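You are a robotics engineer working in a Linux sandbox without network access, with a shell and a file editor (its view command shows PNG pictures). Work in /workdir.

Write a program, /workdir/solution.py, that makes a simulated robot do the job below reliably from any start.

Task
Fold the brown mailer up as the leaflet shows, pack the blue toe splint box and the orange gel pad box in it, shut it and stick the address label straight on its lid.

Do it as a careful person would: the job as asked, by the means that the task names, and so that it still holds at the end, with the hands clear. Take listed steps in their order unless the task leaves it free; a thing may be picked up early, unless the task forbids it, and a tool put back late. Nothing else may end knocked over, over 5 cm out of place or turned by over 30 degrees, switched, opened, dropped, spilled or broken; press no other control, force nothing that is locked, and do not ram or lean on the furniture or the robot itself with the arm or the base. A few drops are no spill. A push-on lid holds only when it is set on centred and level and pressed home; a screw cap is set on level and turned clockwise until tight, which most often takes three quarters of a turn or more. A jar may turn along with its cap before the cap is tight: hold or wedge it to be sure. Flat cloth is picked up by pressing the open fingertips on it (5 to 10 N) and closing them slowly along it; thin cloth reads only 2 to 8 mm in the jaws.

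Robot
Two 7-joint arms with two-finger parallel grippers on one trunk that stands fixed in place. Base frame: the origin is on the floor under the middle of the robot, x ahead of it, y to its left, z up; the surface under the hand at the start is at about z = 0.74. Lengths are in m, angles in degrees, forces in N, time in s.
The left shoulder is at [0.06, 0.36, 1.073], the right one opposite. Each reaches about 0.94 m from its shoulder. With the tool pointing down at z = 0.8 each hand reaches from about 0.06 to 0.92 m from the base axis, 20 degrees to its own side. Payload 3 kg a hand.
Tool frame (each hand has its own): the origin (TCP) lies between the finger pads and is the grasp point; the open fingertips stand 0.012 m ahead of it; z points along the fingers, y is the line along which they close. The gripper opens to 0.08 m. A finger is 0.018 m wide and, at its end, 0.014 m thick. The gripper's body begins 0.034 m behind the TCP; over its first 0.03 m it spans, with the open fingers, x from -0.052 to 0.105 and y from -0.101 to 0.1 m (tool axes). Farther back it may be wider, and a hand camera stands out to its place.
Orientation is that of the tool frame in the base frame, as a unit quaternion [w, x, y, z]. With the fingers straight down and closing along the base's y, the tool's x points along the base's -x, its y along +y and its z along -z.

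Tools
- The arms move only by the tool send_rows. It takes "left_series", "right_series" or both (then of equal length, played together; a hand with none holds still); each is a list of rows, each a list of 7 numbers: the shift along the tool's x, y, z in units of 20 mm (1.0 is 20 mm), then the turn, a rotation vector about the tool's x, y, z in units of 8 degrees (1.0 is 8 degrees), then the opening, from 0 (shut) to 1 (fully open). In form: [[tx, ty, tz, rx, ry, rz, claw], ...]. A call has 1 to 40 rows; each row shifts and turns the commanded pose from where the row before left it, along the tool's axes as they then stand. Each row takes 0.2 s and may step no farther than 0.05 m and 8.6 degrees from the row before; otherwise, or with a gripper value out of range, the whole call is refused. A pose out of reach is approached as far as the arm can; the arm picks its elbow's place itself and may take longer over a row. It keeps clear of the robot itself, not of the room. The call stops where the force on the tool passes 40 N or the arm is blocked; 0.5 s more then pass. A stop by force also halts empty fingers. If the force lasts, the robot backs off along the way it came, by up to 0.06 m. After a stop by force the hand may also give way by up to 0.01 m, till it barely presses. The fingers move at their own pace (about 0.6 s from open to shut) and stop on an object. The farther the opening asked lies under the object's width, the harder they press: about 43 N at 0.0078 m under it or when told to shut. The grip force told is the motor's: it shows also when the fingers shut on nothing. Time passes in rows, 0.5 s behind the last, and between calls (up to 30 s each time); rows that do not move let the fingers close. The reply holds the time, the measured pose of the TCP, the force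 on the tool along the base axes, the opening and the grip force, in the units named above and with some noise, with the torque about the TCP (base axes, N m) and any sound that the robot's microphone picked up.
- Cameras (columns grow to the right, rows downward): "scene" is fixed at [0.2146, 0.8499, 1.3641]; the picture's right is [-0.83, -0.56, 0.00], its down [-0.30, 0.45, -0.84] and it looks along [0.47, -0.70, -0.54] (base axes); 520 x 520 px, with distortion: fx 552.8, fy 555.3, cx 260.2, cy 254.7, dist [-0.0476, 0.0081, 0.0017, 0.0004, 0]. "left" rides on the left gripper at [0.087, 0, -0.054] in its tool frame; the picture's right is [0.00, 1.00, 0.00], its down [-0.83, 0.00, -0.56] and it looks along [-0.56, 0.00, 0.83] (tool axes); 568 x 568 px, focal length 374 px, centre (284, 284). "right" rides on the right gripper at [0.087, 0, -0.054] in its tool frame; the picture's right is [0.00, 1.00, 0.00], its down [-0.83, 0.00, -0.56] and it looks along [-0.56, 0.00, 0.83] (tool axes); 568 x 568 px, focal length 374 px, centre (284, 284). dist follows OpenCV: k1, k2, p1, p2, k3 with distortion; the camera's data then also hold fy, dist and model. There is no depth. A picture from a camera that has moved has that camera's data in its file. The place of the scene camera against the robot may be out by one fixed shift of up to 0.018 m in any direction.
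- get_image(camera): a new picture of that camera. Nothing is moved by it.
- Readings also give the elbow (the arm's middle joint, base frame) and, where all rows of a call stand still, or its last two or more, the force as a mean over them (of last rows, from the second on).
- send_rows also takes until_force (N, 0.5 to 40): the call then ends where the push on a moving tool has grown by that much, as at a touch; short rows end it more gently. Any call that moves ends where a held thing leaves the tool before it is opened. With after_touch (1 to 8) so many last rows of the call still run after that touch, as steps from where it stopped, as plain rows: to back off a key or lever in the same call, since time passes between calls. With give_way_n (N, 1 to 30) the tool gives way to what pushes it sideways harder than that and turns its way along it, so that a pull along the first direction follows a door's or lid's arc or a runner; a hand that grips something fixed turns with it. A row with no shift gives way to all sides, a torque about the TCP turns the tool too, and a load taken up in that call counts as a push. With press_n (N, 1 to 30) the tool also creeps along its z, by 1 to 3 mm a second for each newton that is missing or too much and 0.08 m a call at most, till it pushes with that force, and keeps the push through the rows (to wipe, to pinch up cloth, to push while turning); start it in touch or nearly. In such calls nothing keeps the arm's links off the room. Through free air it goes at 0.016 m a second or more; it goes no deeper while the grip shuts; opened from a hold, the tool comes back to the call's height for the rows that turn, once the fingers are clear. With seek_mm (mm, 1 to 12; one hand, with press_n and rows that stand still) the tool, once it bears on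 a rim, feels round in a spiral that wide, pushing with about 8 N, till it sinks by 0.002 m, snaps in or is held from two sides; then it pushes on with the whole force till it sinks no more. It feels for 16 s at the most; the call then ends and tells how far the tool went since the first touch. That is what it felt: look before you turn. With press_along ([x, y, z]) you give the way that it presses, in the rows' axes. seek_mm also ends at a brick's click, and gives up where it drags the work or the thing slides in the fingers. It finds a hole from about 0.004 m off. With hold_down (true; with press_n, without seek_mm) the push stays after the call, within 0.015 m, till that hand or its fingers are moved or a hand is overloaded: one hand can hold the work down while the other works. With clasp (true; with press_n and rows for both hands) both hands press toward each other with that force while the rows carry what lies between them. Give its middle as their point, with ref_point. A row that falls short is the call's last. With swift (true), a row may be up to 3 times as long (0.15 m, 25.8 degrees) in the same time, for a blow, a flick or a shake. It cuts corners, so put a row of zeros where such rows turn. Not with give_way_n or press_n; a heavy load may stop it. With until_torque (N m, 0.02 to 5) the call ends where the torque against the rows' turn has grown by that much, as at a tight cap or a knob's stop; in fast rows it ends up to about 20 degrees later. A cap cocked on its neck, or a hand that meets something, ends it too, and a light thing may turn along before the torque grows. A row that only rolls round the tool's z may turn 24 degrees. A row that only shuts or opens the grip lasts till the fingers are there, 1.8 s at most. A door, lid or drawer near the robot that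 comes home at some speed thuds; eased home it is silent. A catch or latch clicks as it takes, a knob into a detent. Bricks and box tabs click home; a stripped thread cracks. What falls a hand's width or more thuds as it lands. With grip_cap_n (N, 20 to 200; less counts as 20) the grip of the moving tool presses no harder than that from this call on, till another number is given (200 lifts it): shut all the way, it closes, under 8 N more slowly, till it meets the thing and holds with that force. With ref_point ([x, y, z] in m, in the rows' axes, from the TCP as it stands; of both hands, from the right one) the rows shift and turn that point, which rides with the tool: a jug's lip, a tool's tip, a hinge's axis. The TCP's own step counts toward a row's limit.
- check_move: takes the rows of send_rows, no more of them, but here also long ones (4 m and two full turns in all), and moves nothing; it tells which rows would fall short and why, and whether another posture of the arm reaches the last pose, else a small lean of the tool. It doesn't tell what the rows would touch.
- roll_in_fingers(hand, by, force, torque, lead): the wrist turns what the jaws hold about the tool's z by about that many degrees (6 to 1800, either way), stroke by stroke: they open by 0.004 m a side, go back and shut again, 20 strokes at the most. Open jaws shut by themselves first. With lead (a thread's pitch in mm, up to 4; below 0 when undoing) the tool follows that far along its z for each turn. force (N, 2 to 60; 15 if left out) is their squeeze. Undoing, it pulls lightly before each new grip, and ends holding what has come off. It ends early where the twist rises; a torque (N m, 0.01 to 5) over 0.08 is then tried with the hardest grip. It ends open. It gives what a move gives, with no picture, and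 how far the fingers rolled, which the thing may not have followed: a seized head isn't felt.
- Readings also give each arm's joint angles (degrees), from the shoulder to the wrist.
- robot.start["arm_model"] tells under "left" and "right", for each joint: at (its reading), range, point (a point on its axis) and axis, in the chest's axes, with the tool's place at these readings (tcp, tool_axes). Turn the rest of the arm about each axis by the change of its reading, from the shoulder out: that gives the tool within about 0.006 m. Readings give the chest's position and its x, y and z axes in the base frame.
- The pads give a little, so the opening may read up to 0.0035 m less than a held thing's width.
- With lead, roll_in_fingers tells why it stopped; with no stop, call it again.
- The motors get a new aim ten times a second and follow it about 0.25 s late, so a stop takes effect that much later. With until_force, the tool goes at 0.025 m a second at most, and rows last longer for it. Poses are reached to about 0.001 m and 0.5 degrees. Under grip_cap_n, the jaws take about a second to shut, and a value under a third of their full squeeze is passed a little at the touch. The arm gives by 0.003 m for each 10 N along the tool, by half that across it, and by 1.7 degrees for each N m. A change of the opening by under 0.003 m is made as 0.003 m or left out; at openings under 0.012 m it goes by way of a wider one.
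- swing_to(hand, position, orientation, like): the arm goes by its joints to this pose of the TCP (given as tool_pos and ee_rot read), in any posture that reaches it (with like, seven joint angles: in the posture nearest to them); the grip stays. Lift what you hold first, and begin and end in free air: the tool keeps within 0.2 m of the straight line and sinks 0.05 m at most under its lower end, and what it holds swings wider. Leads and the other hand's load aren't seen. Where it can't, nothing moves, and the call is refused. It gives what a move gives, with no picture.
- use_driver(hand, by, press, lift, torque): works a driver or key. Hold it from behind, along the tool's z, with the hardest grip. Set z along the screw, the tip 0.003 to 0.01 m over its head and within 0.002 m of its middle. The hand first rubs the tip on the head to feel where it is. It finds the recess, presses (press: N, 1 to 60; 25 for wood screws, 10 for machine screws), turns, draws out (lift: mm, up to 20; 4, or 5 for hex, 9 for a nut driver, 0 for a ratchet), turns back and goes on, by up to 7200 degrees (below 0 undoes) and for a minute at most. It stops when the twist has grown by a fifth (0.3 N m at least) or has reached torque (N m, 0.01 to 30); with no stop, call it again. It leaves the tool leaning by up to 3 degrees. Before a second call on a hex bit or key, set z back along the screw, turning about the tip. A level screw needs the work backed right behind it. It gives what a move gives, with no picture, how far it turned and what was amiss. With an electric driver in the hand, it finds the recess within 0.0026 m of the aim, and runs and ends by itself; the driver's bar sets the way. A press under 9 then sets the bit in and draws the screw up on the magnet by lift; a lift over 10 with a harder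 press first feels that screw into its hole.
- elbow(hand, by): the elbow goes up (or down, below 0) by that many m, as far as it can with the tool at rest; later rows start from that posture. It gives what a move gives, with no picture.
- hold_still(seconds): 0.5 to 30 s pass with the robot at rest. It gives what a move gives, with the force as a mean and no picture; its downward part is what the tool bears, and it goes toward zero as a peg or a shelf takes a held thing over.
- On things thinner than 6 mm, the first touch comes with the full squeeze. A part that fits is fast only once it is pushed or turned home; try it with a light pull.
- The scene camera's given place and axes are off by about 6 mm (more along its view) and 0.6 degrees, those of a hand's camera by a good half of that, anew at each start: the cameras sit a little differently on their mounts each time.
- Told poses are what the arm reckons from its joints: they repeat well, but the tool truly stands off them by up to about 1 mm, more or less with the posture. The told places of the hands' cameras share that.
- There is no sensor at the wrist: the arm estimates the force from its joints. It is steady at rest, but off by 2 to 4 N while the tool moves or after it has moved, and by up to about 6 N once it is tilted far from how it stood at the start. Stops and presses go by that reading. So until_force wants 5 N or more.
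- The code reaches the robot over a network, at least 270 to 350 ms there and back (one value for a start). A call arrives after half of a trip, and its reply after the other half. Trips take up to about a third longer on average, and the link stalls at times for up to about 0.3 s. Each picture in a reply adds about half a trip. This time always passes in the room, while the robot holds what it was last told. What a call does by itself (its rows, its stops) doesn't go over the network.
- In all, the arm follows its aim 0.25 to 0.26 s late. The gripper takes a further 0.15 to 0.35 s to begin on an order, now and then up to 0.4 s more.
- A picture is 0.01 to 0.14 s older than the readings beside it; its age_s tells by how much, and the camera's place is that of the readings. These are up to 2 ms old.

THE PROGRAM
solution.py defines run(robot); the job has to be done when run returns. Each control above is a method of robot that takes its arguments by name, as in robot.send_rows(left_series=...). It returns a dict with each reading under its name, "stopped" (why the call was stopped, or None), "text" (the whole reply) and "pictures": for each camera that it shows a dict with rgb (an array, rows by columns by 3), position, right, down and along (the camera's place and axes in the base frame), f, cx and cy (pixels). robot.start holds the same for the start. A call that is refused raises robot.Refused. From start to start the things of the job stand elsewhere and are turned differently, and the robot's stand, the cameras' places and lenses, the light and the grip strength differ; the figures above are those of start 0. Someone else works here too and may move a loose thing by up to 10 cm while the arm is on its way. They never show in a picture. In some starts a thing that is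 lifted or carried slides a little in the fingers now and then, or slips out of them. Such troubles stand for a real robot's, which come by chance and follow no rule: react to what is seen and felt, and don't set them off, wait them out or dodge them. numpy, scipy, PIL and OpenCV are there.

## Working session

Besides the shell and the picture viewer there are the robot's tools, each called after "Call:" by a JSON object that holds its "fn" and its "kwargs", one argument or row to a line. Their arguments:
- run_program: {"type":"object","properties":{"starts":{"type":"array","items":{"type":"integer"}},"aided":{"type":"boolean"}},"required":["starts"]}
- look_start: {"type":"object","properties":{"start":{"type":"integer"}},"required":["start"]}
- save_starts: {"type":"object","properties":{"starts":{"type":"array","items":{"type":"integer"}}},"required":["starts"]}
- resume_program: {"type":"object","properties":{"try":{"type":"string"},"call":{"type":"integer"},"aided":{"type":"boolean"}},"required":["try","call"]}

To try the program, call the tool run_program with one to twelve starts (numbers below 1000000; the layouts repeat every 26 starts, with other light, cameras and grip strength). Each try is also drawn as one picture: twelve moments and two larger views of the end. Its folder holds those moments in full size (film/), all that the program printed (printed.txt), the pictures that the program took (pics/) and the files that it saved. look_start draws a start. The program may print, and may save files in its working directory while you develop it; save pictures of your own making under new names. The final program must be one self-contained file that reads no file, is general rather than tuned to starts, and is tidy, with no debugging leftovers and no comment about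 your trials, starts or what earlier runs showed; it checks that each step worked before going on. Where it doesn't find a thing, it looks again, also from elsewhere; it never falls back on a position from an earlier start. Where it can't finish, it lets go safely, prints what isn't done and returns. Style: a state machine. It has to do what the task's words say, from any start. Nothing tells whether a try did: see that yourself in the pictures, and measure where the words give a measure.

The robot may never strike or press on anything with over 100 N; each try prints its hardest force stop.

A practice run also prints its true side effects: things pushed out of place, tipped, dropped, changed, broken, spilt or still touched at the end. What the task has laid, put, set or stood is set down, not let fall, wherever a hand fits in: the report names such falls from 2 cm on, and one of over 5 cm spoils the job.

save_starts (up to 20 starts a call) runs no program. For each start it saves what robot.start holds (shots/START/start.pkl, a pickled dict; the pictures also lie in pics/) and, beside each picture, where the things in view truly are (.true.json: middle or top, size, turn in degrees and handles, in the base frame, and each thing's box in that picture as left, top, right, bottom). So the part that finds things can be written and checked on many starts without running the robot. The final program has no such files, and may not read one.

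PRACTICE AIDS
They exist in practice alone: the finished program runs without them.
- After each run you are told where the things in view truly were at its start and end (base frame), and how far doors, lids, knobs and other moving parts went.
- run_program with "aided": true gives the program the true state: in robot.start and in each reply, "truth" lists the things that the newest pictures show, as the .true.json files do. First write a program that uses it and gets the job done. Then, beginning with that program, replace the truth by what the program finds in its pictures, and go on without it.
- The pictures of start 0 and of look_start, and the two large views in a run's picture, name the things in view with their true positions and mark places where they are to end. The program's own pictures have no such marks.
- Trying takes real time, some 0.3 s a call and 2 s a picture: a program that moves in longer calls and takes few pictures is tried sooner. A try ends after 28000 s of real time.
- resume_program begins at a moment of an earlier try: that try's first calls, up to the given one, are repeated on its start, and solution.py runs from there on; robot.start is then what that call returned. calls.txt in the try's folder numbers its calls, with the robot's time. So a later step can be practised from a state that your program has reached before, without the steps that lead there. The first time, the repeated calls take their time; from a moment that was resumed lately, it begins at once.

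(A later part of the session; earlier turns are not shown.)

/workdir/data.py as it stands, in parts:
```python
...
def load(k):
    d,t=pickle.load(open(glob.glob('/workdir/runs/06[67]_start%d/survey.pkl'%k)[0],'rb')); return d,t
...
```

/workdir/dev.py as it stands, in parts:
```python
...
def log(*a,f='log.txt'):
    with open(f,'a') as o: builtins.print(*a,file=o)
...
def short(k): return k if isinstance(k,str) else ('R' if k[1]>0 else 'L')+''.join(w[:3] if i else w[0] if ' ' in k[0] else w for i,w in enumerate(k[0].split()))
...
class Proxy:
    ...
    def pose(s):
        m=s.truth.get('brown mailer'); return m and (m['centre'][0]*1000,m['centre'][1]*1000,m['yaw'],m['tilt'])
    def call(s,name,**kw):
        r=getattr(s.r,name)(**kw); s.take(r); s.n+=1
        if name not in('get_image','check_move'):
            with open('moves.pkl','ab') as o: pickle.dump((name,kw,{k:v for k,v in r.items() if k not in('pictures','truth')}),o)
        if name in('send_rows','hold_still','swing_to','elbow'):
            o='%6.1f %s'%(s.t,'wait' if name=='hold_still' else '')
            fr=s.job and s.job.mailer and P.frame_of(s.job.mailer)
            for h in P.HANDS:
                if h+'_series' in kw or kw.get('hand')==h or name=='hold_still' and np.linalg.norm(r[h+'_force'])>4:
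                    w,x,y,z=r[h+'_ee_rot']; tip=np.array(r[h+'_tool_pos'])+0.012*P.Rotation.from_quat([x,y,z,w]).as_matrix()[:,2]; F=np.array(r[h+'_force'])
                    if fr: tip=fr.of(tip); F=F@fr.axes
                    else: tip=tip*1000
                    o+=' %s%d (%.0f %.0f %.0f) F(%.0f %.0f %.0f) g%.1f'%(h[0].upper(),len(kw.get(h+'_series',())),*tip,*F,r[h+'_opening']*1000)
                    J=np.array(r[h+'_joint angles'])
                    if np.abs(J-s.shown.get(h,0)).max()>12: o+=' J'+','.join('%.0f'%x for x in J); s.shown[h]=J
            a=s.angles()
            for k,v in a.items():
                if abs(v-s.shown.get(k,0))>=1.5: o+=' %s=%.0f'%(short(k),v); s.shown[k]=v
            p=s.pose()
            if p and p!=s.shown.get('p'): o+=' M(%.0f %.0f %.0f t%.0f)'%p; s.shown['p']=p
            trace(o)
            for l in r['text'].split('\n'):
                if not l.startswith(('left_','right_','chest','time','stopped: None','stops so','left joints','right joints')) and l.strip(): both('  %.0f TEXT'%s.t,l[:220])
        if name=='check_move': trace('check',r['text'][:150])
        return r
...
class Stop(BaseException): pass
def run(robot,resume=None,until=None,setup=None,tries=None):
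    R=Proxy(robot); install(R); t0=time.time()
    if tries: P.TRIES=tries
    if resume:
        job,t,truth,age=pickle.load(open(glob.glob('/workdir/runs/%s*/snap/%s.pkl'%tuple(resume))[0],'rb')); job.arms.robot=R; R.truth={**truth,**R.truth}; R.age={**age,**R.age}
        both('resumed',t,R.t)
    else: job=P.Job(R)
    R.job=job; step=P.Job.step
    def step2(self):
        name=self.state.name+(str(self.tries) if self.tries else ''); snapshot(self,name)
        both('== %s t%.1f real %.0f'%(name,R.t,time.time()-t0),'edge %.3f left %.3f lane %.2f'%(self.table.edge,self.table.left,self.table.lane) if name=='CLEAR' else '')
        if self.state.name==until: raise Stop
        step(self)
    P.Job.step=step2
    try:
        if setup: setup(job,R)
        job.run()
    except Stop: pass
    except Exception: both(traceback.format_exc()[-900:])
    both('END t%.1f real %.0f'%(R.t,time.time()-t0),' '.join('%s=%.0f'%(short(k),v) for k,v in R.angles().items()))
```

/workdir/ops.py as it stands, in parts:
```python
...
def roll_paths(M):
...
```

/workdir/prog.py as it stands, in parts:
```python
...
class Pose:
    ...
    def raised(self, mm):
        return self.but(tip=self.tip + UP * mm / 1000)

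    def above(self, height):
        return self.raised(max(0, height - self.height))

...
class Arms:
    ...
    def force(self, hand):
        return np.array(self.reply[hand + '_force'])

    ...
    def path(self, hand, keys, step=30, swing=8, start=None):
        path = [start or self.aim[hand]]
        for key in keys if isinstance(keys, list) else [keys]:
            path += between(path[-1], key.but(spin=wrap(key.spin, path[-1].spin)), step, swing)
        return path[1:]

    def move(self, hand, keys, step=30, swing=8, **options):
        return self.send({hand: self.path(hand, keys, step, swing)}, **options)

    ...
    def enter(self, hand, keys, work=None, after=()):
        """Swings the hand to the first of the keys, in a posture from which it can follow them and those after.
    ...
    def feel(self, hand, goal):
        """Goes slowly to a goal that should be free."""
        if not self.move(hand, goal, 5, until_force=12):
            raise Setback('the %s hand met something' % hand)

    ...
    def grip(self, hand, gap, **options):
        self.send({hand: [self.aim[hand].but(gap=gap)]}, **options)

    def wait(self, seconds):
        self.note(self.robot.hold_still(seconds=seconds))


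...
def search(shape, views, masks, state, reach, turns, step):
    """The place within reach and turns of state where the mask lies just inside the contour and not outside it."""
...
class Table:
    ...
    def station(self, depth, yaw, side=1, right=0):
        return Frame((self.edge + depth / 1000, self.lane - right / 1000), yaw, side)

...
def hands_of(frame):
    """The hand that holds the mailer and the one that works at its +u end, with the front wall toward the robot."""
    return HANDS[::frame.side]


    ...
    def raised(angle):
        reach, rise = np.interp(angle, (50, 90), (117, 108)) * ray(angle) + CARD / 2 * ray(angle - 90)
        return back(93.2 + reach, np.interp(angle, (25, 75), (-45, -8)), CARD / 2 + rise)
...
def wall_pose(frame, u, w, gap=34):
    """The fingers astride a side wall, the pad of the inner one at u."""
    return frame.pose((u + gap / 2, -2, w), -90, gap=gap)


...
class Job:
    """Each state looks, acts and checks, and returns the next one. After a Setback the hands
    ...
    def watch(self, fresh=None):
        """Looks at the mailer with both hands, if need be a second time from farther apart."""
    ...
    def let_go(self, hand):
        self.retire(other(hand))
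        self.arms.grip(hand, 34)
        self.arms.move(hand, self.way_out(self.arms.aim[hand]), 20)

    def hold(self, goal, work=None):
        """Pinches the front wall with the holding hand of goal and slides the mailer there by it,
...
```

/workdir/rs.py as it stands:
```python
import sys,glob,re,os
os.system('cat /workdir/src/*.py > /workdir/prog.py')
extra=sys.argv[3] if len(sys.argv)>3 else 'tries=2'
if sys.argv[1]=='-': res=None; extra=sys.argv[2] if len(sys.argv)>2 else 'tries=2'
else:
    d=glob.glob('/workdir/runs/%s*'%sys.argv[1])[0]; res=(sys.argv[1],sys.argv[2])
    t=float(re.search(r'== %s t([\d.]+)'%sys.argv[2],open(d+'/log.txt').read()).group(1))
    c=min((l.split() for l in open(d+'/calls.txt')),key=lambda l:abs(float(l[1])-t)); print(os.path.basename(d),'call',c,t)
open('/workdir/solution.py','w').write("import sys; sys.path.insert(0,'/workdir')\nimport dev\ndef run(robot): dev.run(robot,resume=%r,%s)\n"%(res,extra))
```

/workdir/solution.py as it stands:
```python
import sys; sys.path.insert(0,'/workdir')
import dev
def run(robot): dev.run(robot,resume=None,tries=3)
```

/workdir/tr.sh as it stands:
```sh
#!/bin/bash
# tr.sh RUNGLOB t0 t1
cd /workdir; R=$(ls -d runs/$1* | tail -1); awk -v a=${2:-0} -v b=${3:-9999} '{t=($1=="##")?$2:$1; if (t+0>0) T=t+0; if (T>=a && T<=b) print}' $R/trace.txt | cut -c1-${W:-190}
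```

```bash
cd /workdir && ./tr.sh 077_start0 270 545 | cut -c1-150 | grep -v "^##  " | awk 'NR<110'
```

```text
 273.8  L40 (0 149 167) F(-0 -1 -4) g3.0 J28,-11,-16,158,31,33,-16 R40 (26 -20 7) F(-3 1 21) g79.9 back=58 lid=4 tuck=9
 277.1  L12 (0 229 80) F(0 -0 -2) g3.0 J23,14,-33,148,67,57,-68 R12 (26 -20 7) F(-3 1 22) g79.9 back=23 lid=-1 tuck=24
 278.1  L1 (0 228 79) F(-2 14 4) g3.0 R1 (27 -22 7) F(-2 -2 21) g79.9 tuck=26 M(434 98 -2 t0)
 279.2  L1 (0 227 78) F(-1 19 6) g3.0 R1 (27 -23 7) F(-2 -6 22) g79.9 lid=-3 tuck=28 M(434 96 -2 t0)
 280.3  L1 (1 224 77) F(-2 24 7) g3.0 R1 (28 -25 7) F(-1 -10 22) g79.9 back=25 lid=-6 tuck=30 M(435 94 -2 t0)
 281.4  L1 (1 215 73) F(1 11 1) g3.0 R1 (28 -25 7) F(-1 -10 22) g79.9 back=48 lid=-41 tuck=41
 283.9  L8 (1 186 107) F(-1 9 1) g3.0 J35,0,-28,156,51,31,-40 R8 (28 -25 7) F(-1 -9 21) g79.9 back=70 lid=-54 tuck=51
 289.2  L22 (0 90 128) F(-3 11 10) g3.0 R22 (28 -24 7) F(-1 -8 21) g79.9 back=146 lid=-103 tuck=24 Rbear=-24 Lbear=-24
 310.0 wait L0 (0 87 126) F(0 6 5) g3.0 R0 (28 -24 7) F(-1 -7 22) g79.9 back=150 lid=-105 tuck=22 Rbear=-39 Lbear=-39 M(435 95 -1 t0)
 314.1  L16 (0 160 131) F(-0 -0 -1) g3.0 J33,-6,-20,159,23,26,-10 R16 (28 -23 7) F(-0 -4 21) g79.9 back=86 lid=-58 tuck=50 Rbear=-20 M(435 96 -2 t0)
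 315.6  L1 (-0 160 131) F(0 -0 -2) g35.9 R1 (28 -22 7) F(-0 -4 21) g79.9 back=82
 316.9  L2 (0 171 180) F(-1 0 -2) g35.9 R2 (28 -22 7) F(0 -4 21) g79.9
 318.2  R2 (25 -21 18) F(-1 2 0) g79.9 M(434 96 -2 t0)
 320.1  L5 (0 171 180) F(-1 -1 -2) g79.9 R5 (24 -21 120) F(-1 1 -0) g79.9 J12,24,35,131,24,12,-68 Lbear=-20
 323.2  L0 (39 271 270) F(-0 0 -2) g79.9 J0,-18,-1,146,-0,52,-91
 325.3  R0 (53 -169 270) F(-2 2 1) g79.9 J26,-3,9,130,1,53,-56
## == FRONT_WALL t325.3 real 552 
 328.7  L0 (111 20 203) F(2 -2 -1) g79.9 J13,8,14,126,-3,46,-62
 331.4  L9 (112 22 11) F(-1 0 -2) g79.9 J19,32,6,126,-9,21,-59
 332.9  L3 (112 22 3) F(-5 2 13) g79.9
 334.0  L1 (112 22 3) F(-7 3 19) g79.9
 337.9  R0 (-73 -133 120) F(-0 3 2) g79.9 J62,3,-12,152,74,16,-109
 339.5  L4 (112 21 3) F(-6 2 18) g79.9 R4 (-72 -134 8) F(-1 1 2) g0.0 J60,25,-9,141,108,20,-142
 341.8  L7 (112 21 3) F(-6 3 18) g79.9 R7 (-72 -134 -23) F(0 1 2) g0.0
 343.2  L2 (114 22 3) F(0 4 13) g79.9 R2 (-72 -114 -17) F(-4 -5 -1) g0.0 front=2 M(435 99 -3 t0)
 348.0  L20 (114 21 3) F(-1 5 16) g79.9 R20 (-71 -28 31) F(1 -0 5) g0.0 J60,27,-7,132,122,30,-152 front=133 M(435 100 -3 t0)
 376.9 wait L0 (114 21 3) F(-1 4 16) g79.9 M(435 99 -3 t0)
 379.8  L10 (114 21 3) F(-0 4 16) g79.9 R10 (-71 -90 38) F(1 2 -1) g0.0 front=79
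 381.0  L2 (111 22 25) F(-1 -2 -2) g79.9
 383.3  L7 (110 22 204) F(-2 -1 -2) g79.9 J15,8,12,127,-2,45,-63 R7 (-71 -90 120) F(1 2 -1) g79.9 J58,7,-6,146,94,20,-126
 385.3  L0 (39 271 270) F(1 -0 -1) g79.9 J2,-18,-3,146,-1,52,-90
 388.6  R0 (50 -169 271) F(-2 2 1) g79.9 J34,-4,1,130,0,53,-56
## == LEFT_EARS t388.6 real 670 
 393.1  R0 (77 -65 162) F(-0 -0 4) g79.9 J-11,42,54,103,-16,66,-128
 395.3  R3 (77 -65 74) F(1 1 3) g33.7
 397.6  R4 (60 -58 33) F(-1 0 3) g33.7 J-4,53,46,104,-24,53,-126
 399.8  R3 (60 -58 33) F(-1 0 3) g3.0 front=86 back=79 M(437 100 -4 t0)
 403.8  R16 (20 -58 32) F(-1 0 0) g3.0 J14,35,28,134,2,-2,-57 back=77 lid=-60 M(512 99 -91 t0)
 407.3  L0 (-182 -90 140) F(0 -1 -2) g79.9 J7,-10,4,162,14,27,-1 M(511 99 -91 t0)
 408.9  L4 (-173 -91 49) F(1 -1 0) g0.0 J9,10,7,160,27,10,-10
 410.6  L3 (-132 -91 30) F(-1 -1 -1) g0.0
 414.9  L17 (-74 -29 25) F(0 1 -1) g0.0 J24,22,1,143,23,13,3 Lfear=150 M(511 99 -90 t0)
 420.7 wait
 425.8  L21 (-223 -33 125) F(-1 0 -1) g0.0 J14,0,-10,153,13,27,-8 Lfear=87 M(511 99 -91 t0)
 428.1  L3 (-223 -33 173) F(-0 -1 -1) g79.5
 431.1  L0 (-220 49 270) F(0 -1 -3) g79.5 J9,-4,-5,131,-0,53,-85 back=76
 435.5  L0 (-194 108 132) F(-0 -1 -4) g79.5 J-6,24,1,120,55,57,45
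 437.1  L4 (-185 108 43) F(0 -0 -2) g0.0
 438.6  L3 (-145 108 22) F(-2 0 -3) g0.0 J-5,38,7,116,62,46,38
 443.3  L19 (-77 34 22) F(-2 -1 -0) g0.0 J-2,32,13,128,74,38,32 back=80 Lbear=141 M(512 98 -91 t0)
 449.2 wait back=76 Lbear=138
 453.6  L17 (-221 15 123) F(-0 1 -2) g0.0 J-12,13,3,137,56,54,37 M(511 99 -91 t0)
 455.7  L3 (-221 15 174) F(-0 0 -1) g79.9 Lbear=80
 459.8  L0 (-220 50 270) F(0 -1 -0) g79.9 J-4,-4,8,132,1,53,-86
 461.2  R1 (60 -59 33) F(-0 0 1) g33.7 front=80
 463.7  R8 (78 -62 163) F(-1 -1 0) g33.7 J20,14,24,128,-8,40,-40
 465.8  L2 (-220 50 270) F(1 0 -0) g79.9 R2 (78 -63 188) F(-1 -1 -0) g79.9
 468.3  R0 (219 50 270) F(-2 0 2) g79.9 J27,4,-1,121,0,55,-64
## == RIGHT_EARS t468.3 real 859 
 472.5  L0 (-76 -65 168) F(1 -1 -2) g79.9 J-32,-12,57,154,58,34,-116
 474.3  L4 (-77 -65 73) F(2 1 -2) g34.0 J-30,17,54,153,49,7,-117
 476.8  L4 (-60 -60 31) F(0 -2 -1) g34.0
 478.6  L3 (-60 -60 32) F(-0 -2 -1) g3.0 front=86 M(512 101 -90 t0)
 480.3  L4 (-104 -75 32) F(1 0 -1) g3.0 J-30,25,47,153,36,8,-127 M(481 132 -104 t0)
 485.2  R0 (182 -90 140) F(-1 0 1) g79.9 J40,-0,10,152,7,23,58
 486.9  R4 (172 -91 50) F(1 -2 2) g0.0 J41,17,8,149,2,9,62
 488.4  R3 (132 -91 30) F(1 -1 2) g0.0
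 492.6  R17 (73 -29 25) F(-0 -0 1) g0.0 J43,32,5,126,0,18,62 Rfear=149
 498.5 wait
 503.6  R21 (223 -32 125) F(-2 -0 1) g0.0 J32,2,8,153,9,21,47 Rfear=87
 505.7  R3 (223 -32 178) F(-0 -1 0) g79.9 M(482 132 -104 t0)
 509.3  R0 (213 107 270) F(-1 -2 2) g79.9 J28,1,0,125,-0,54,-62
 513.1  R0 (194 108 132) F(-4 0 0) g79.9 J24,15,2,135,92,32,48
 514.8  R4 (185 109 42) F(-2 -1 0) g0.0 J23,29,3,128,104,31,33
 516.3  R3 (144 108 22) F(-2 -1 -1) g0.0
 521.0  R19 (77 34 22) F(-1 -2 1) g0.0 J33,36,10,119,120,22,28 Rbear=132 M(483 133 -103 t0)
 526.9 wait back=74
 531.2  R17 (221 14 122) F(-4 -1 -2) g0.0 J24,6,8,148,107,29,36 M(482 132 -104 t0)
 533.2  R3 (220 14 178) F(-3 0 -0) g79.9 J24,-4,9,151,96,28,51 Rbear=78
 536.9  R0 (212 107 270) F(-1 -2 2) g79.9 J21,1,8,125,-0,54,-62
 538.4  L1 (-60 -60 32) F(-0 1 -2) g33.7 front=80
 540.6  L7 (-78 -63 143) F(1 -0 -2) g33.7 J-32,-8,54,155,13,31,-94
 542.7  L2 (-79 -63 158) F(2 -1 -1) g79.9 R2 (212 107 270) F(-1 -2 2) g79.9
## == RIGHT_WALL t545.3 real 1045 
```

```bash
cd /workdir && grep -n "front_pinch\|-58.8" ops.py | head; cat tmp/ed.py; python3 - <<'E'
import re
s=open('dev.py').read()
s=s.replace("if abs(v-s.shown.get(k,0))>=1.5: o+=' %s=%.0f'%(short(k),v); s.shown[k]=v","if abs(v-s.shown.get(k,0))>=FINE[0]: o+=(' %s=%.0f' if FINE[0]>1 else ' %s=%.1f')%(short(k),v); s.shown[k]=v")
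s=s.replace("GOOD={","FINE=[1.5]\nGOOD={")
s=s.replace("def run(robot,resume=None,until=None,setup=None,tries=None):\n","def run(robot,resume=None,until=None,setup=None,tries=None,fine=1.5):\n    FINE[0]=fine\n")
s=s.replace("""        job,t,truth,age=pickle.load(open(glob.glob('/workdir/runs/%s*/snap/%s.pkl'%tuple(resume))[0],'rb')); job.arms.robot=R""","""        job,t,truth,age=min((pickle.load(open(f,'rb')) for r in resume[0].split(',') for n in resume[1].split(',') for f in glob.glob('/workdir/runs/%s*/snap/%s.pkl'%(r,n))),key=lambda s:abs(s[1]-R.t)); job.arms.robot=R""")
s=s.replace("        if setup: setup(job,R)\n","        if isinstance(setup,str): exec(open('/workdir/tmp/%s.py'%setup).read(),{'job':job,'R':R,'P':P,'np':np,'both':both,'Stop':Stop})\n        elif setup: setup(job,R)\n")
open('dev.py','w').write(s)
s=open('rs.py').read()
s=s.replace("""    d=glob.glob('/workdir/runs/%s*'%sys.argv[1])[0]; res=(sys.argv[1],sys.argv[2])
    t=float(re.search(r'== %s t([\\d.]+)'%sys.argv[2],open(d+'/log.txt').read()).group(1))
    c=min((l.split() for l in open(d+'/calls.txt')),key=lambda l:abs(float(l[1])-t)); print(os.path.basename(d),'call',c,t)
""","""    res=(sys.argv[1],sys.argv[2])
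    for d in sorted(d for r in sys.argv[1].split(',') for d in glob.glob('/workdir/runs/%s*'%r)):
      for n in sys.argv[2].split(','):
        m=re.search(r'== %s t([\\d.]+)'%n,open(d+'/log.txt').read())
        if not m: continue
        t=float(m.group(1)); c=min((l.split() for l in open(d+'/calls.txt')),key=lambda l:abs(float(l[1])-t)); print(os.path.basename(d),n,'call',c,t)
""")
open('rs.py','w').write(s)
E
cat > tmp/x1.py <<'E'
P.front_pinch=lambda frame,gap=0: frame.pose((-60,-56.5,32),180,(-22,0),gap)
def roll_wall(self, side, first):
    arms, frame = self.arms, self.table.station(25, -90, side, 110) if side < 0 else self.table.station(80, -105)
    holder, hand = P.hands_of(frame)
    under, up, over, down = P.roll_paths(frame)
    out = [P.wall_pose(frame, 78, 32), P.wall_pose(frame, 78, 90), P.wall_pose(frame, 150, 120)]
    way = [under[0].above(120), *under, *up, *over, *down, P.wall_pose(frame, 73, 20), *out]
    self.hold(frame, way)
    arms.enter(hand, way)
    arms.move(hand, under[0])
    arms.feel(hand, under[1])
    arms.move(hand, under[2], 12)
    idle=arms.force(hand)[2]
    arms.move(hand, up)
    arms.move(hand, over, 6)
    for p in down: arms.move(hand, p, 6, 5)
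    arms.heard=''
    arms.move(hand, P.wall_pose(frame, 73, 28), 6)
    for u in (78,82,86,88): arms.move(hand, P.wall_pose(frame, u, 24), 3)
    for _ in range(14):
        if 'click' in arms.heard or arms.force(hand)[2]-idle>30: break
        arms.move(hand, arms.aim[hand].raised(-1.5))
    arms.wait(2); arms.wait(2)
    if 'click' not in arms.heard:
        arms.move(hand, P.wall_pose(frame, 84, 26), 3)
        arms.grip(hand, 0, grip_cap_n=20); arms.wait(1)
        for _ in range(14):
            if 'click' in arms.heard or arms.force(hand)[2]-idle>30: break
            arms.move(hand, arms.aim[hand].raised(-1.5))
        arms.wait(2); arms.wait(2)
        arms.move(hand, P.wall_pose(frame, 90, 28,0), 6)
        arms.grip(hand, 34, grip_cap_n=200)
    if 'click' not in arms.heard: raise Stop
    arms.move(hand, out, 12)
    self.let_go(holder)
    self.watch({(panel, side): 90 for panel in ('outer', 'top', 'inner')})
P.Job.roll_wall=roll_wall
E
python3 rs.py 077 RIGHT_WALL "tries=1,until='PACK_BLUE',setup='x1',fine=0.5"
```

```text
66:    return M.pose((u,-58.8,32),180,lean,gap)
class Ed:
    def __init__(s,p): s.p='/workdir/'+p; s.s=open(s.p).read()
    def sub(s,a,b,n=1):
        assert s.s.count(a)>=1,a
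        assert n==0 or s.s.count(a)==n,(s.s.count(a),a)
        s.s=s.s.replace(a,b); return s
    def cut(s,start,end,new):
        i=s.s.index(start); j=s.s.index(end,i+1); s.s=s.s[:i]+new+s.s[j:]; return s
    def __enter__(s): return s
    def __exit__(s,t,*a):
        if t is None: open(s.p,'w').write(s.s)
077_start0 RIGHT_WALL call ['218', '545.3', 's', 'swing_to'] 545.3
077_start1 RIGHT_WALL call ['213', '529.7', 's', 'swing_to'] 529.7
077_start3 RIGHT_WALL call ['233', '557.5', 's', 'swing_to'] 557.5
077_start4 RIGHT_WALL call ['250', '628.3', 's', 'swing_to'] 628.3
```

Call:
{"fn": "resume_program", "kwargs": {
  "try": "077_start0",
  "call": 218,
  "aided": true
}}

```text
start 0: the program ran to its end; ended at 770 s after 134 calls; force stops 0; side effects: none; picture: runs/078_start0/film.png
truly, at the start (base frame, m): brown mailer middle [0.694, 0.113, 0.741], turned 80.0 degrees; blue toe splint box middle [0.656, 0.538, 0.749], turned -137.0 degrees; brown mailer inside top [0.69, 0.114, 0.743], turned 80.0 degrees; orange gel pad box middle [0.532, 0.385, 0.748], turned 79.0 degrees; address label middle [0.759, -0.125, 0.815], turned -103.0 degrees; label feeder middle [0.801, -0.135, 0.777], turned -103.0 degrees; brown mailer left inner wall middle [0.661, -0.075, 0.741], turned to 0.0 degrees (shut 90.0, open 0.0); brown mailer left wall top middle [0.666, -0.042, 0.741], turned to 0.0 degrees (shut 90.0, open 0.0); brown mailer left outer wall middle [0.672, -0.009, 0.741], turned to -0.0 degrees (shut 90.0, open 0.0); brown mailer left front ear middle [0.758, -0.015, 0.741], turned to -0.0 degrees (shut 90.0, open 0.0); brown mailer left back ear middle [0.59, 0.015, 0.741], turned to 0.0 degrees (shut 90.0, open 0.0); brown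 mailer right lid wing middle [0.542, 0.247, 0.741], turned to 0.0 degrees (shut 90.0, open 0.0); brown mailer tuck flap middle [0.444, 0.158, 0.741], turned to -0.0 degrees (shut 90.0, open 0.0); brown mailer lid middle [0.524, 0.144, 0.741], turned to -0.0 degrees (shut 90.0, open 0.0); brown mailer left lid wing middle [0.505, 0.041, 0.741], turned to 0.0 degrees (shut 90.0, open 0.0); brown mailer right back ear middle [0.63, 0.242, 0.741], turned to 0.0 degrees (shut 90.0, open 0.0)
truly, at the end (base frame, m): brown mailer middle [0.425, -0.008, 0.741], turned -90.0 degrees; blue toe splint box middle [0.656, 0.538, 0.749], turned -137.0 degrees; brown mailer inside top [0.429, -0.008, 0.743], turned -90.0 degrees; orange gel pad box middle [0.477, 0.483, 0.748], turned 179.0 degrees; address label middle [0.759, -0.125, 0.815], turned -103.0 degrees; brown mailer left lid wing middle [0.52, 0.075, 0.849], turned to 87.2 degrees (shut 90.0, open 0.0); brown mailer right lid wing middle [0.521, -0.091, 0.849], turned to 87.3 degrees (shut 90.0, open 0.0); brown mailer left wall top middle [0.424, 0.082, 0.803], turned to 82.2 degrees (shut 90.0, open 0.0); brown mailer right wall top middle [0.426, -0.099, 0.803], turned to 79.4 degrees (shut 90.0, open 0.0); brown mailer tuck flap middle [0.584, -0.007, 0.882], turned to 48.9 degrees (shut 90.0, open 0.0); brown mailer left back ear middle [0.456, 0.082, 0.771], turned to 89.5 degrees (shut 90.0, open 0.0); brown mailer right back ear middle [0.458, -0.098, 0.771], turned to 89.5 degrees (shut 90.0, open 0.0); brown mailer left outer wall middle [0.424, 0.085, 0.772], turned to 89.6 degrees (shut 90.0, open 0.0); brown mailer right outer wall middle [0.426, -0.102, 0.772], turned to 89.6 degrees (shut 90.0, open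 0.0); brown mailer left inner wall middle [0.424, 0.078, 0.773], turned to 97.0 degrees (shut 90.0, open 0.0); brown mailer right inner wall middle [0.426, -0.095, 0.774], turned to 99.8 degrees (shut 90.0, open 0.0)
truly, parts that move: brown mailer left inner wall turns from 90 (shut) to 0 (open) degrees: 0 at the start, 0 to 107.6 on the way, 97 at the end; brown mailer left wall top turns from 90 (shut) to 0 (open) degrees: 0 at the start, 0 to 99 on the way, 82.2 at the end; brown mailer left outer wall turns from 90 (shut) to 0 (open) degrees: -0 at the start, -0.4 to 90.4 on the way, 89.6 at the end; brown mailer left front ear turns from 90 (shut) to 0 (open) degrees: -0 at the start, -0 to 149.5 on the way, 89.5 at the end; brown mailer left back ear turns from 90 (shut) to 0 (open) degrees: 0 at the start, -39.2 to 140.6 on the way, 89.5 at the end; brown mailer right lid wing turns from 90 (shut) to 0 (open) degrees: 0 at the start, 0 to 150.1 on the way, 87.3 at the end; brown mailer tuck flap turns from 90 (shut) to 0 (open) degrees: -0 at the start, -0 to 162.6 on the way, 48.9 at the end; brown mailer lid turns from 90 (shut) to 0 (open) degrees: -0 at the start, -105.3 to 3.7 on the way, -60.5 at the end
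```

```bash
cd /workdir; ls runs | tail -3; cat runs/078_start0/log.txt | cut -c1-200; ./tr.sh 078_start0 545 9999 | cut -c1-170
```

```text
077_start3
077_start4
078_start0
resumed 545.3 545.3
== RIGHT_WALL t545.3 real 0 
  551 track r1 q0.98 0.1s (482 132 -103.7) e(0.1 -0.5 0.3)
  634 TEXT heard: click, click
  658 track l2,r3 q1.00 0.3s (482 101 -104.4) e(0.3 -0.5 0.6) Rbear 81/90 Router 90/90? Rtop 102/79 Rinner 84/100?
== LEFT_WALL t658.3 real 247 
  664 track l4 q0.99 0.1s (483 101 -104.4) e(0.7 0.3 0.6) Rbear 81/90 Rtop 102/79 Rinner 84/100
  742 TEXT heard: click, click
  768 track l5,r6 q0.96 0.4s (426 -9 -89.3) e(1.2 -0.6 0.7) Lbear 74/90 Rtop 103/79 Rinner 84/100 Louter 89/90 Ltop 111/82 Linner 95/97
== PACK_BLUE t768.4 real 480 
END t768.4 real 480 front=90 back=89 lid=-60 tuck=49 Rfear=90 Rbear=90 Rwing=87 Router=90 Rtop=79 Rinner=100 Lfear=90 Lbear=90 Lwing=87 Louter=90 Ltop=82 Linner=97
 546.6  R0 (214 103 270) F(-1 -1 2) g79.9 J21,1,8,124,-0,54,-61 front=79.8 back=73.9 lid=-59.9 tuck=49.1 Rfear=86.8 Rbear=77.5 Rwing=87.5 Lfear=87.2 Lbear=80.3 Lwing=87.4
 549.3  L0 (-77 -60 157) F(-1 -0 -1) g79.9 J-30,-8,45,152,44,42,-125
 550.8  L3 (-76 -59 74) F(-0 1 -2) g34.0 J-28,12,43,152,37,23,-124
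##   551 track r1 q0.98 0.1s (482 132 -103.7) e(0.1 -0.5 0.3)
 553.2  L4 (-60 -57 32) F(0 2 -2) g34.0
 555.4  L3 (-60 -57 32) F(0 2 -2) g3.0 front=89.6 M(483 134 -104 t0)
 557.0  L4 (-30 -49 32) F(-0 -1 -1) g3.0 M(482 102 -105 t1)
 560.5  R0 (258 -45 120) F(-2 1 2) g79.9 J39,-4,0,160,94,16,-35
 562.2  R4 (258 -45 8) F(-2 -0 0) g24.8 J44,20,-8,150,124,24,-69
 565.0  R7 (255 -45 -23) F(-1 -1 1) g18.9
 566.3  R2 (235 -46 -23) F(3 -0 1) g18.5 M(482 103 -105 t0)
 570.4  R16 (127 -8 87) F(1 -0 -0) g49.2 J45,17,-1,138,104,19,-42 Rfear=89.0 Rbear=87.3 Router=83.6 Rtop=6.8 Rinner=6.1 M(483 102 -104 t1)
 572.4  R6 (100 -9 79) F(-1 -1 3) g49.2 Rfear=90.1 Rbear=91.5 Router=90.4 Rtop=20.8 Rinner=13.2 M(483 102 -104 t0)
 573.9  R3 (85 -7 77) F(2 -1 1) g48.8 Rbear=93.4 Rtop=37.5 Rinner=12.7 M(483 103 -104 t1)
 575.2  R2 (81 -7 69) F(-2 -1 3) g49.2 J48,24,0,130,89,13,-23 Rbear=95.5 Rtop=52.8 M(483 102 -104 t0)
 577.0  R2 (80 -7 59) F(-1 -0 6) g46.6 J53,26,-4,130,71,12,-4 Rfear=89.4 Rbear=96.6 Router=88.6 Rtop=67.2 Rinner=22.2 M(482 102 -104 t0)
 578.3  R2 (79 -6 50) F(-1 -2 6) g46.2 J62,28,-14,130,52,16,16 Rfear=90.0 Rbear=97.5 Router=90.4 Rtop=55.6 Rinner=57.1
 579.6  R2 (80 -7 43) F(-2 -2 5) g43.7 J69,30,-22,128,40,22,28 Rfear=89.5 Rbear=92.3 Router=89.4 Rtop=50.7 Rinner=79.3 M(482 102 -105 t0)
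 580.9  R2 (82 -7 37) F(-5 -2 10) g38.5 back=74.4 Rbear=88.9 Router=88.5 Rtop=46.7 Rinner=94.6 M(481 101 -105 t0)
 582.7  R2 (84 -7 35) F(-9 -2 12) g35.2 Rtop=41.8 Rinner=104.6 M(481 100 -105 t0)
 583.8  R1 (84 -5 34) F(-9 -7 11) g35.2 back=75.1 Router=89.0 Rtop=41.2 Rinner=106.2 M(482 99 -105 t0)
 585.3  R3 (87 -4 33) F(-14 -7 15) g35.9 Rinner=108.7
 586.5  R2 (90 -5 32) F(-17 -6 13) g36.3 back=75.9 Rtop=41.7 Rinner=110.0 M(481 97 -105 t0)
 587.9  R2 (93 -5 31) F(-20 -6 9) g36.6 Rtop=42.8 Rinner=111.6 M(481 96 -105 t0)
 588.9  R1 (96 -6 30) F(-22 -6 7) g36.6 back=76.7 Rtop=44.1 Rinner=112.7 M(480 95 -106 t0)
 590.0  R1 (96 -6 29) F(-18 -6 10) g36.3 Rtop=45.7
 591.1  R1 (96 -6 29) F(-15 -7 13) g35.9 back=77.6 Rtop=47.6
 592.2  R1 (97 -5 27) F(-15 -5 14) g35.9 back=78.1 Router=89.5 Rtop=49.8 M(480 96 -106 t0)
 593.3  R1 (98 -5 25) F(-13 -4 13) g35.5 Rtop=52.0 Rinner=113.2
 594.4  R1 (99 -4 23) F(-12 -4 10) g35.5 back=79.0 Rtop=54.2 Rinner=113.7 M(480 97 -106 t0)
 595.5  R1 (98 -4 22) F(-13 -3 11) g35.9 back=79.5 Rbear=89.4 Rtop=53.6 Rinner=114.3
 596.6  R1 (98 -4 22) F(-10 -4 15) g35.2 back=80.0 Rtop=55.0 Rinner=113.5
 597.7  R1 (98 -4 22) F(-10 -4 18) g34.8 Rtop=56.9 Rinner=112.4
 598.8  R1 (98 -3 21) F(-9 -5 22) g34.8 back=80.6 Rtop=59.2 Rinner=110.5 M(480 98 -106 t0)
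 599.8  R1 (98 -3 21) F(-9 -4 24) g34.8 Rtop=61.8 Rinner=108.1
 600.9  R1 (98 -3 21) F(-9 -4 27) g34.4 back=81.1 Rtop=64.5 Rinner=105.5
 602.1  R1 (98 -3 20) F(-8 -5 29) g34.4 Rtop=68.1 Rinner=101.9
 603.2  R1 (97 -3 20) F(-8 -6 31) g34.4 back=81.7 Rtop=72.1 Rinner=97.9 M(481 98 -106 t0)
 606.1 wait L0 (-57 -56 31) F(10 3 -1) g3.0 R0 (97 -3 20) F(-11 -6 31) g34.4 back=82.4 Rtop=76.9 Rinner=93.3
 609.0 wait L0 (-57 -56 31) F(10 3 -2) g3.0 R0 (97 -3 20) F(-11 -6 31) g34.4 M(481 98 -105 t0)
 611.5  R8 (100 -3 27) F(-3 -2 -0) g34.4 Rtop=68.4 Rinner=109.9 M(481 101 -105 t1)
 614.5  R1 (95 -4 28) F(-16 -4 1) g9.2 Router=90.0 Rinner=111.2 M(479 95 -106 t1)
 616.4 wait L0 (-54 -56 32) F(14 2 -0) g3.0 R0 (95 -4 28) F(-16 -4 1) g9.2
 617.5  R1 (95 -4 27) F(-16 -4 1) g9.2 M(479 96 -106 t1)
 618.6  R1 (94 -4 27) F(-16 -3 4) g9.2 M(479 96 -106 t0)
 619.7  R1 (94 -4 27) F(-15 -4 6) g9.2
 620.8  R1 (94 -4 27) F(-14 -5 10) g9.2 M(480 96 -106 t0)
 621.8  R1 (94 -4 27) F(-14 -6 13) g9.2 Rtop=68.9
 622.9  R1 (94 -4 27) F(-13 -7 16) g9.2 Rinner=110.7
 624.0  R1 (94 -4 26) F(-12 -7 20) g9.2 Rtop=70.2 Rinner=109.9
 625.0  R1 (94 -4 25) F(-12 -7 20) g9.2 Rtop=71.4 Rinner=108.7
 626.1  R1 (94 -3 24) F(-12 -5 21) g9.2 Rtop=72.6 Rinner=107.6
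 627.2  R1 (94 -3 23) F(-12 -4 22) g9.2 Rtop=73.8 Rinner=106.4 M(480 97 -106 t0)
 628.3  R1 (94 -3 21) F(-12 -3 23) g9.2 Rtop=75.3 Rinner=105.0
 629.4  R1 (94 -3 20) F(-12 -4 23) g9.2 back=82.9 Rtop=76.7 Rinner=103.6 M(480 97 -105 t0)
 630.5  R1 (94 -3 19) F(-11 -5 26) g9.6 Rtop=78.0 Rinner=102.3
 631.5  R1 (94 -3 19) F(-10 -6 29) g9.6 Rtop=79.7 Rinner=100.7
 634.4 wait L0 (-56 -57 31) F(10 2 -2) g3.0 R0 (93 -3 19) F(-11 -5 29) g9.6 back=86.5 Rtop=80.5 Rinner=99.9
##   634 TEXT heard: click, click
 637.3 wait L0 (-56 -57 31) F(10 3 -2) g3.0 R0 (93 -2 19) F(-11 -5 29) g9.6
 639.2  R5 (91 -3 27) F(-3 -1 1) g9.6 Louter=1.4 M(480 99 -106 t2)
 640.9  R1 (90 -3 29) F(-1 -2 1) g34.4 back=87.6 Rtop=79.4 M(481 101 -105 t1)
 644.4  R13 (167 -2 121) F(-2 -1 2) g34.4 J82,12,-41,141,16,31,42 M(482 101 -105 t1)
 646.5  R3 (167 -2 176) F(0 -1 0) g79.9 J84,2,-45,140,3,38,52 M(481 101 -105 t1)
 650.3  R0 (213 107 270) F(-1 -1 2) g79.9 J33,-1,-7,128,-0,54,-64
 652.1  L1 (-60 -57 32) F(-1 0 -1) g33.7 Louter=0.7 M(482 101 -105 t0)
 654.4  L7 (-79 -56 142) F(-1 -1 -0) g33.7 J-16,-3,40,152,4,30,-84
 656.1  L2 (-79 -56 157) F(1 -0 1) g79.9 R2 (213 107 270) F(-1 -2 1) g79.9
 658.3  L0 (-213 -7 270) F(1 -1 -2) g79.9 J6,-10,0,137,0,52,-84
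##   658 track l2,r3 q1.00 0.3s (482 101 -104.4) e(0.3 -0.5 0.6) Rbear 81/90 Router 90/90? Rtop 102/79 Rinner 84/100?
## == LEFT_WALL t658.3 real 247 
 662.4  R0 (77 -59 205) F(-1 1 2) g79.9 J44,1,6,143,29,19,-52
 664.3  R5 (77 -60 75) F(-2 0 2) g34.0 J34,22,20,138,55,2,-79
##   664 track l4 q0.99 0.1s (483 101 -104.4) e(0.7 0.3 0.6) Rbear 81/90 Rtop 102/79 Rinner 84/100
 666.8  R4 (60 -57 32) F(-1 -2 1) g34.0
 668.6  R3 (59 -57 32) F(-1 -2 1) g3.0 M(481 101 -104 t0)
 671.7  R10 (193 -67 32) F(-1 -1 2) g3.0 J-11,31,54,152,52,-8,-108 front=90.2 M(425 -9 -89 t0)
 675.0  L0 (-257 -51 120) F(1 0 -1) g79.9 J7,-11,10,168,76,28,-40 M(425 -10 -90 t0)
 676.7  L4 (-256 -49 7) F(-1 1 -1) g24.8 J8,18,9,155,107,24,-77
 679.5  L7 (-255 -50 -23) F(-1 1 -0) g18.9
 680.8  L2 (-234 -50 -23) F(-5 1 -0) g18.5 J11,25,9,150,120,22,-85 M(426 -11 -90 t0)
 684.9  L16 (-128 -8 87) F(-1 -1 -0) g49.6 J14,9,16,150,85,28,-50 front=89.7 Lfear=89.1 Lbear=88.9 Louter=84.7 Ltop=6.9 Linner=6.2 M(426 -10 -90 t0)
 687.0  L6 (-101 -8 78) F(-4 -1 1) g49.6 Lfear=90.0 Lbear=90.0 Louter=90.4 Ltop=23.8 Linner=13.1
 688.4  L3 (-85 -6 78) F(-3 -1 -1) g49.2 Ltop=38.7 Linner=12.5 M(427 -11 -90 t0)
 689.8  L2 (-82 -6 69) F(-1 -0 1) g49.6 Ltop=54.4 M(426 -10 -90 t0)
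 691.5  L2 (-81 -6 59) F(1 -1 2) g46.6 J24,17,17,144,69,13,-28 Ltop=76.2 Linner=10.7 M(425 -10 -89 t0)
 693.3  L2 (-80 -6 49) F(1 -1 2) g46.6 J24,19,17,146,40,9,0 Ltop=97.7 Linner=8.8 M(425 -9 -90 t0)
 694.9  L2 (-81 -5 41) F(1 -2 2) g43.7 J34,19,6,146,21,11,19 front=90.2 Lfear=89.5 Lbear=89.5 Louter=89.9 Ltop=99.0 Linner=25.6 M(425 -9 -89 t0)
 696.1  L2 (-85 -6 34) F(2 -2 2) g38.1 Linner=43.6
 697.9  L2 (-89 -5 29) F(2 -1 1) g35.2 J46,21,-6,144,9,15,31 Linner=57.5
 699.0  L1 (-89 -2 29) F(3 -1 -0) g35.2 Ltop=98.4 M(426 -9 -90 t0)
 700.5  L3 (-93 -1 27) F(6 1 2) g35.5 Linner=61.5 M(425 -8 -89 t0)
 702.3  L2 (-95 -2 26) F(10 -3 2) g34.0 Louter=89.0 Ltop=97.8 Linner=62.9 M(424 -6 -89 t0)
 703.6  L2 (-97 -3 26) F(14 -2 0) g34.4 M(424 -4 -89 t0)
 704.6  L1 (-99 -3 26) F(17 -2 0) g34.8 Ltop=97.0 Linner=64.1 M(424 -3 -88 t0)
 705.7  L1 (-98 -3 26) F(16 -2 2) g34.8 Ltop=96.4 Linner=65.0
 706.8  L1 (-99 -2 26) F(16 -4 8) g34.8 Linner=65.5 M(425 -3 -88 t0)
 707.8  L1 (-98 -2 26) F(15 -3 8) g34.8 Ltop=95.8 M(425 -3 -89 t0)
 708.9  L1 (-98 -2 25) F(15 -3 10) g34.8 Linner=66.1
 710.0  L1 (-98 -1 24) F(15 -4 14) g34.8 Ltop=95.3
 711.1  L1 (-97 -1 23) F(14 -2 13) g34.8 Linner=66.7
 712.2  L1 (-97 -0 22) F(15 -1 13) g34.8 Ltop=94.8
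 713.2  L1 (-97 0 21) F(15 -0 13) g34.8 Linner=67.5 M(424 -3 -89 t0)
 714.3  L1 (-97 -0 20) F(16 -2 16) g34.8 Ltop=94.2 M(424 -3 -88 t0)
 715.4  L1 (-97 0 18) F(15 -2 16) g34.8 Linner=68.4
 716.5  L1 (-97 -0 18) F(13 -3 19) g34.8 Ltop=93.3 Linner=69.1
 717.6  L1 (-97 -0 18) F(12 -4 22) g34.8
 718.7  L1 (-97 -0 18) F(11 -7 29) g34.4 Ltop=92.8 Linner=69.9
 719.8  L1 (-97 0 18) F(10 -8 34) g34.4
 722.6 wait L0 (-97 0 18) F(12 -6 30) g34.4 R0 (55 -56 32) F(-15 -0 3) g3.0 Ltop=91.9 Linner=71.1
 725.6 wait L0 (-97 0 18) F(13 -4 28) g34.4 R0 (55 -56 32) F(-15 2 1) g3.0 Ltop=91.3 Linner=71.9
 728.1  L8 (-99 -1 27) F(6 -0 -4) g33.7 Ltop=83.2 Linner=83.6 M(424 -5 -88 t1)
 731.3  L1 (-97 -2 27) F(12 -1 -1) g9.6 Louter=89.9 Ltop=72.6 Linner=107.6 M(423 -3 -88 t0)
 733.2 wait L0 (-97 -2 27) F(12 -1 -0) g9.6 R0 (56 -57 32) F(-14 1 0) g3.0 M(424 -4 -88 t0)
 734.2  L1 (-97 -2 26) F(13 -1 -0) g9.2 Ltop=73.1 Linner=107.1
 735.4  L1 (-97 -2 26) F(12 -1 2) g9.2 M(423 -4 -88 t0)
 736.5  L1 (-97 -2 26) F(12 -2 8) g9.2
 737.6  L1 (-97 -2 26) F(12 -3 10) g9.6 Ltop=73.7 Linner=106.5
 738.7  L1 (-97 -2 26) F(10 -4 15) g9.6 Ltop=74.3 Linner=105.9
 739.8  L1 (-97 -2 26) F(10 -5 17) g9.6 Ltop=74.8 Linner=105.4
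 740.9  L1 (-97 -2 26) F(7 -7 23) g9.6 Ltop=76.4 Linner=103.9
 742.0  L1 (-97 -1 25) F(7 -7 25) g9.6 Ltop=80.9 Linner=99.5
##   742 TEXT heard: click, click
 744.9 wait L0 (-97 -1 25) F(7 -7 25) g9.6 R0 (56 -57 32) F(-15 2 -0) g3.0 Ltop=81.6 Linner=98.8 M(424 -4 -89 t0)
 747.8 wait L0 (-97 -1 25) F(9 -5 20) g9.6 R0 (56 -57 32) F(-13 2 -1) g3.0 Ltop=82.2 Linner=98.2
 749.2  L3 (-92 -1 27) F(-3 3 -5) g9.6 M(424 -8 -89 t1)
 750.7  L1 (-90 -2 29) F(1 0 -1) g34.4 Linner=97.0 M(425 -9 -90 t0)
 754.2  L13 (-167 -2 121) F(0 -1 -2) g34.4 J42,1,-13,153,1,26,28
 756.5  L4 (-167 -2 193) F(1 -1 0) g79.9 J41,-11,-12,152,-4,38,32 back=89.2
 759.9  L0 (-220 54 270) F(0 -1 -1) g79.9 J20,-14,-0,142,-0,52,-70 M(425 -8 -89 t0)
 761.4  R1 (60 -56 32) F(-2 -1 2) g33.7 M(425 -8 -90 t0)
 763.9  R8 (79 -56 175) F(-2 -2 1) g33.7 J-12,-15,56,153,20,38,-64 lid=-60.5
 765.8  L2 (-220 54 270) F(1 -0 -0) g79.9 R2 (79 -56 192) F(-2 -1 1) g79.9
 768.4  R0 (220 54 270) F(-2 -2 1) g79.9 J17,-15,-0,143,0,52,-73
##   768 track l5,r6 q0.96 0.4s (426 -9 -89.3) e(1.2 -0.6 0.7) Lbear 74/90 Rtop 103/79 Rinner 84/100 Louter 89/90 Ltop 111/82 Linner 95/97
## == PACK_BLUE t768.4 real 480 
## END t768.4 real 480 front=90 back=89 lid=-60 tuck=49 Rfear=90 Rbear=90 Rwing=87 Router=90 Rtop=79 Rinner=100 Lfear=90 Lbear=90 Lwing=87 Louter=90 Ltop=82 Linner=97
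```

```bash
cd /workdir && cat > tmp/x2.py <<'E'
def roll_wall(self, side, first):
    arms, frame = self.arms, self.table.station(25, -90, side, 110) if side < 0 else self.table.station(80, -105)
    holder, hand = P.hands_of(frame)
    under, up, over, down = P.roll_paths(frame)
    out = [P.wall_pose(frame, 78, 32), P.wall_pose(frame, 78, 90), P.wall_pose(frame, 150, 120)]
    way = [under[0].above(120), *under, *up, *over, *down, P.wall_pose(frame, 73, 20), *out]
    self.hold(frame, way)
    arms.enter(hand, way)
    arms.move(hand, under[0])
    arms.feel(hand, under[1])
    arms.move(hand, under[2], 12)
    arms.move(hand, up)
    arms.move(hand, over, 6)
    arms.move(hand, down, 6, 5)
    arms.heard=''
    def bear(limit, n):
        for _ in range(n):
            if 'click' in arms.heard: break
            missing = limit - np.linalg.norm(arms.force(hand))
            if missing > 2: arms.move(hand, arms.aim[hand].raised(-min(missing / 3.5, 4)))
            else: arms.wait(1.5)
    if first:
        arms.move(hand, P.wall_pose(frame, 70, 28), 6)
        bear(30, 16)
    arms.move(hand, P.wall_pose(frame, 73, 27), 6)
    arms.grip(hand, 0, grip_cap_n=20); arms.wait(1.5)
    bear(33, 14)
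    arms.move(hand, P.wall_pose(frame, 90, 28,0), 6)
    arms.grip(hand, 34, grip_cap_n=200)
    if 'click' not in arms.heard: raise Stop
    arms.heard=''
    arms.move(hand, P.wall_pose(frame, 73, 20), 6)
    bear(20, 5)
    arms.move(hand, out, 12)
    self.let_go(holder)
    self.watch({(panel, side): 90 for panel in ('outer', 'top', 'inner')})
P.Job.roll_wall=roll_wall
P.front_pinch=lambda frame,gap=0: frame.pose((-60,-56.5,32),180,(-22,0),gap)
E
python3 rs.py 077 RIGHT_WALL "tries=1,until='PACK_BLUE',setup='x2',fine=0.5" >/dev/null
```

```text
(no output)
```

Call:
{"fn": "resume_program", "kwargs": {
  "try": "077_start0",
  "call": 218,
  "aided": true
}}

```text
start 0: the program ran to its end; ended at 638 s after 51 calls; force stops 0; side effects: parcel front is still touched; parcel right inner is still touched; picture: runs/079_start0/film.png
truly, at the start (base frame, m): brown mailer middle [0.694, 0.113, 0.741], turned 80.0 degrees; blue toe splint box middle [0.656, 0.538, 0.749], turned -137.0 degrees; brown mailer inside top [0.69, 0.114, 0.743], turned 80.0 degrees; orange gel pad box middle [0.532, 0.385, 0.748], turned 79.0 degrees; address label middle [0.759, -0.125, 0.815], turned -103.0 degrees; label feeder middle [0.801, -0.135, 0.777], turned -103.0 degrees; brown mailer left inner wall middle [0.661, -0.075, 0.741], turned to 0.0 degrees (shut 90.0, open 0.0); brown mailer left wall top middle [0.666, -0.042, 0.741], turned to 0.0 degrees (shut 90.0, open 0.0); brown mailer left outer wall middle [0.672, -0.009, 0.741], turned to -0.0 degrees (shut 90.0, open 0.0); brown mailer left front ear middle [0.758, -0.015, 0.741], turned to -0.0 degrees (shut 90.0, open 0.0); brown mailer left back ear middle [0.59, 0.015, 0.741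], turned to 0.0 degrees (shut 90.0, open 0.0); brown mailer right lid wing middle [0.542, 0.247, 0.741], turned to 0.0 degrees (shut 90.0, open 0.0); brown mailer tuck flap middle [0.444, 0.158, 0.741], turned to -0.0 degrees (shut 90.0, open 0.0); brown mailer lid middle [0.524, 0.144, 0.741], turned to -0.0 degrees (shut 90.0, open 0.0); brown mailer left lid wing middle [0.505, 0.041, 0.741], turned to 0.0 degrees (shut 90.0, open 0.0); brown mailer right back ear middle [0.63, 0.242, 0.741], turned to 0.0 degrees (shut 90.0, open 0.0)
truly, at the end (base frame, m): brown mailer middle [0.481, 0.099, 0.742], turned -105.0 degrees; blue toe splint box middle [0.656, 0.538, 0.749], turned -137.0 degrees; brown mailer inside top [0.485, 0.098, 0.743], turned -105.0 degrees; orange gel pad box middle [0.477, 0.483, 0.748], turned 179.0 degrees; address label middle [0.759, -0.125, 0.815], turned -103.0 degrees; brown mailer right outer wall middle [0.456, 0.009, 0.772], turned to 89.1 degrees (shut 90.0, open 0.0); brown mailer right inner wall middle [0.46, 0.024, 0.779], turned to 109.1 degrees (shut 90.0, open 0.0); brown mailer right wall top middle [0.457, 0.011, 0.805], turned to 50.6 degrees (shut 90.0, open 0.0); brown mailer right front ear middle [0.427, 0.021, 0.771], turned to 89.5 degrees (shut 90.0, open 0.0); brown mailer right back ear middle [0.492, 0.003, 0.774], turned to 89.3 degrees (shut 90.0, open 0.0); brown mailer left front ear middle [0.475, 0.195, 0.771], turned to 87.2 degrees (shut 90.0, open 0.0); brown mailer front wall middle [0.427, 0.114, 0.772], turned to 89.8 degrees (shut 90.0, open 0.0); brown mailer left outer wall middle [0.514, 0.219, 0.742], turned to 0.6 degrees (shut 90.0, open 0.0); brown mailer left back ear middle [0.541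, 0.18, 0.774], turned to 80.2 degrees (shut 90.0, open 0.0); brown mailer back wall middle [0.54, 0.083, 0.772], turned to 81.8 degrees (shut 90.0, open 0.0); brown mailer left wall top middle [0.523, 0.251, 0.742], turned to -0.0 degrees (shut 90.0, open 0.0)
truly, parts that move: brown mailer left inner wall turns from 90 (shut) to 0 (open) degrees: 0 at the start, 0 to 0 on the way, -0 at the end; brown mailer left wall top turns from 90 (shut) to 0 (open) degrees: 0 at the start, 0 to 0 on the way, -0 at the end; brown mailer left outer wall turns from 90 (shut) to 0 (open) degrees: -0 at the start, -0 to 0.6 on the way, 0.6 at the end; brown mailer left front ear turns from 90 (shut) to 0 (open) degrees: -0 at the start, -0 to 87.2 on the way, 87.2 at the end; brown mailer left back ear turns from 90 (shut) to 0 (open) degrees: 0 at the start, 0 to 80.3 on the way, 80.2 at the end; brown mailer right lid wing turns from 90 (shut) to 0 (open) degrees: 0 at the start, 0 to 87.5 on the way, 87.4 at the end; brown mailer tuck flap turns from 90 (shut) to 0 (open) degrees: -0 at the start, -0 to 49.1 on the way, 49.1 at the end; brown mailer lid turns from 90 (shut) to 0 (open) degrees: -0 at the start, -60.7 to -0 on the way, -60.7 at the end
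```

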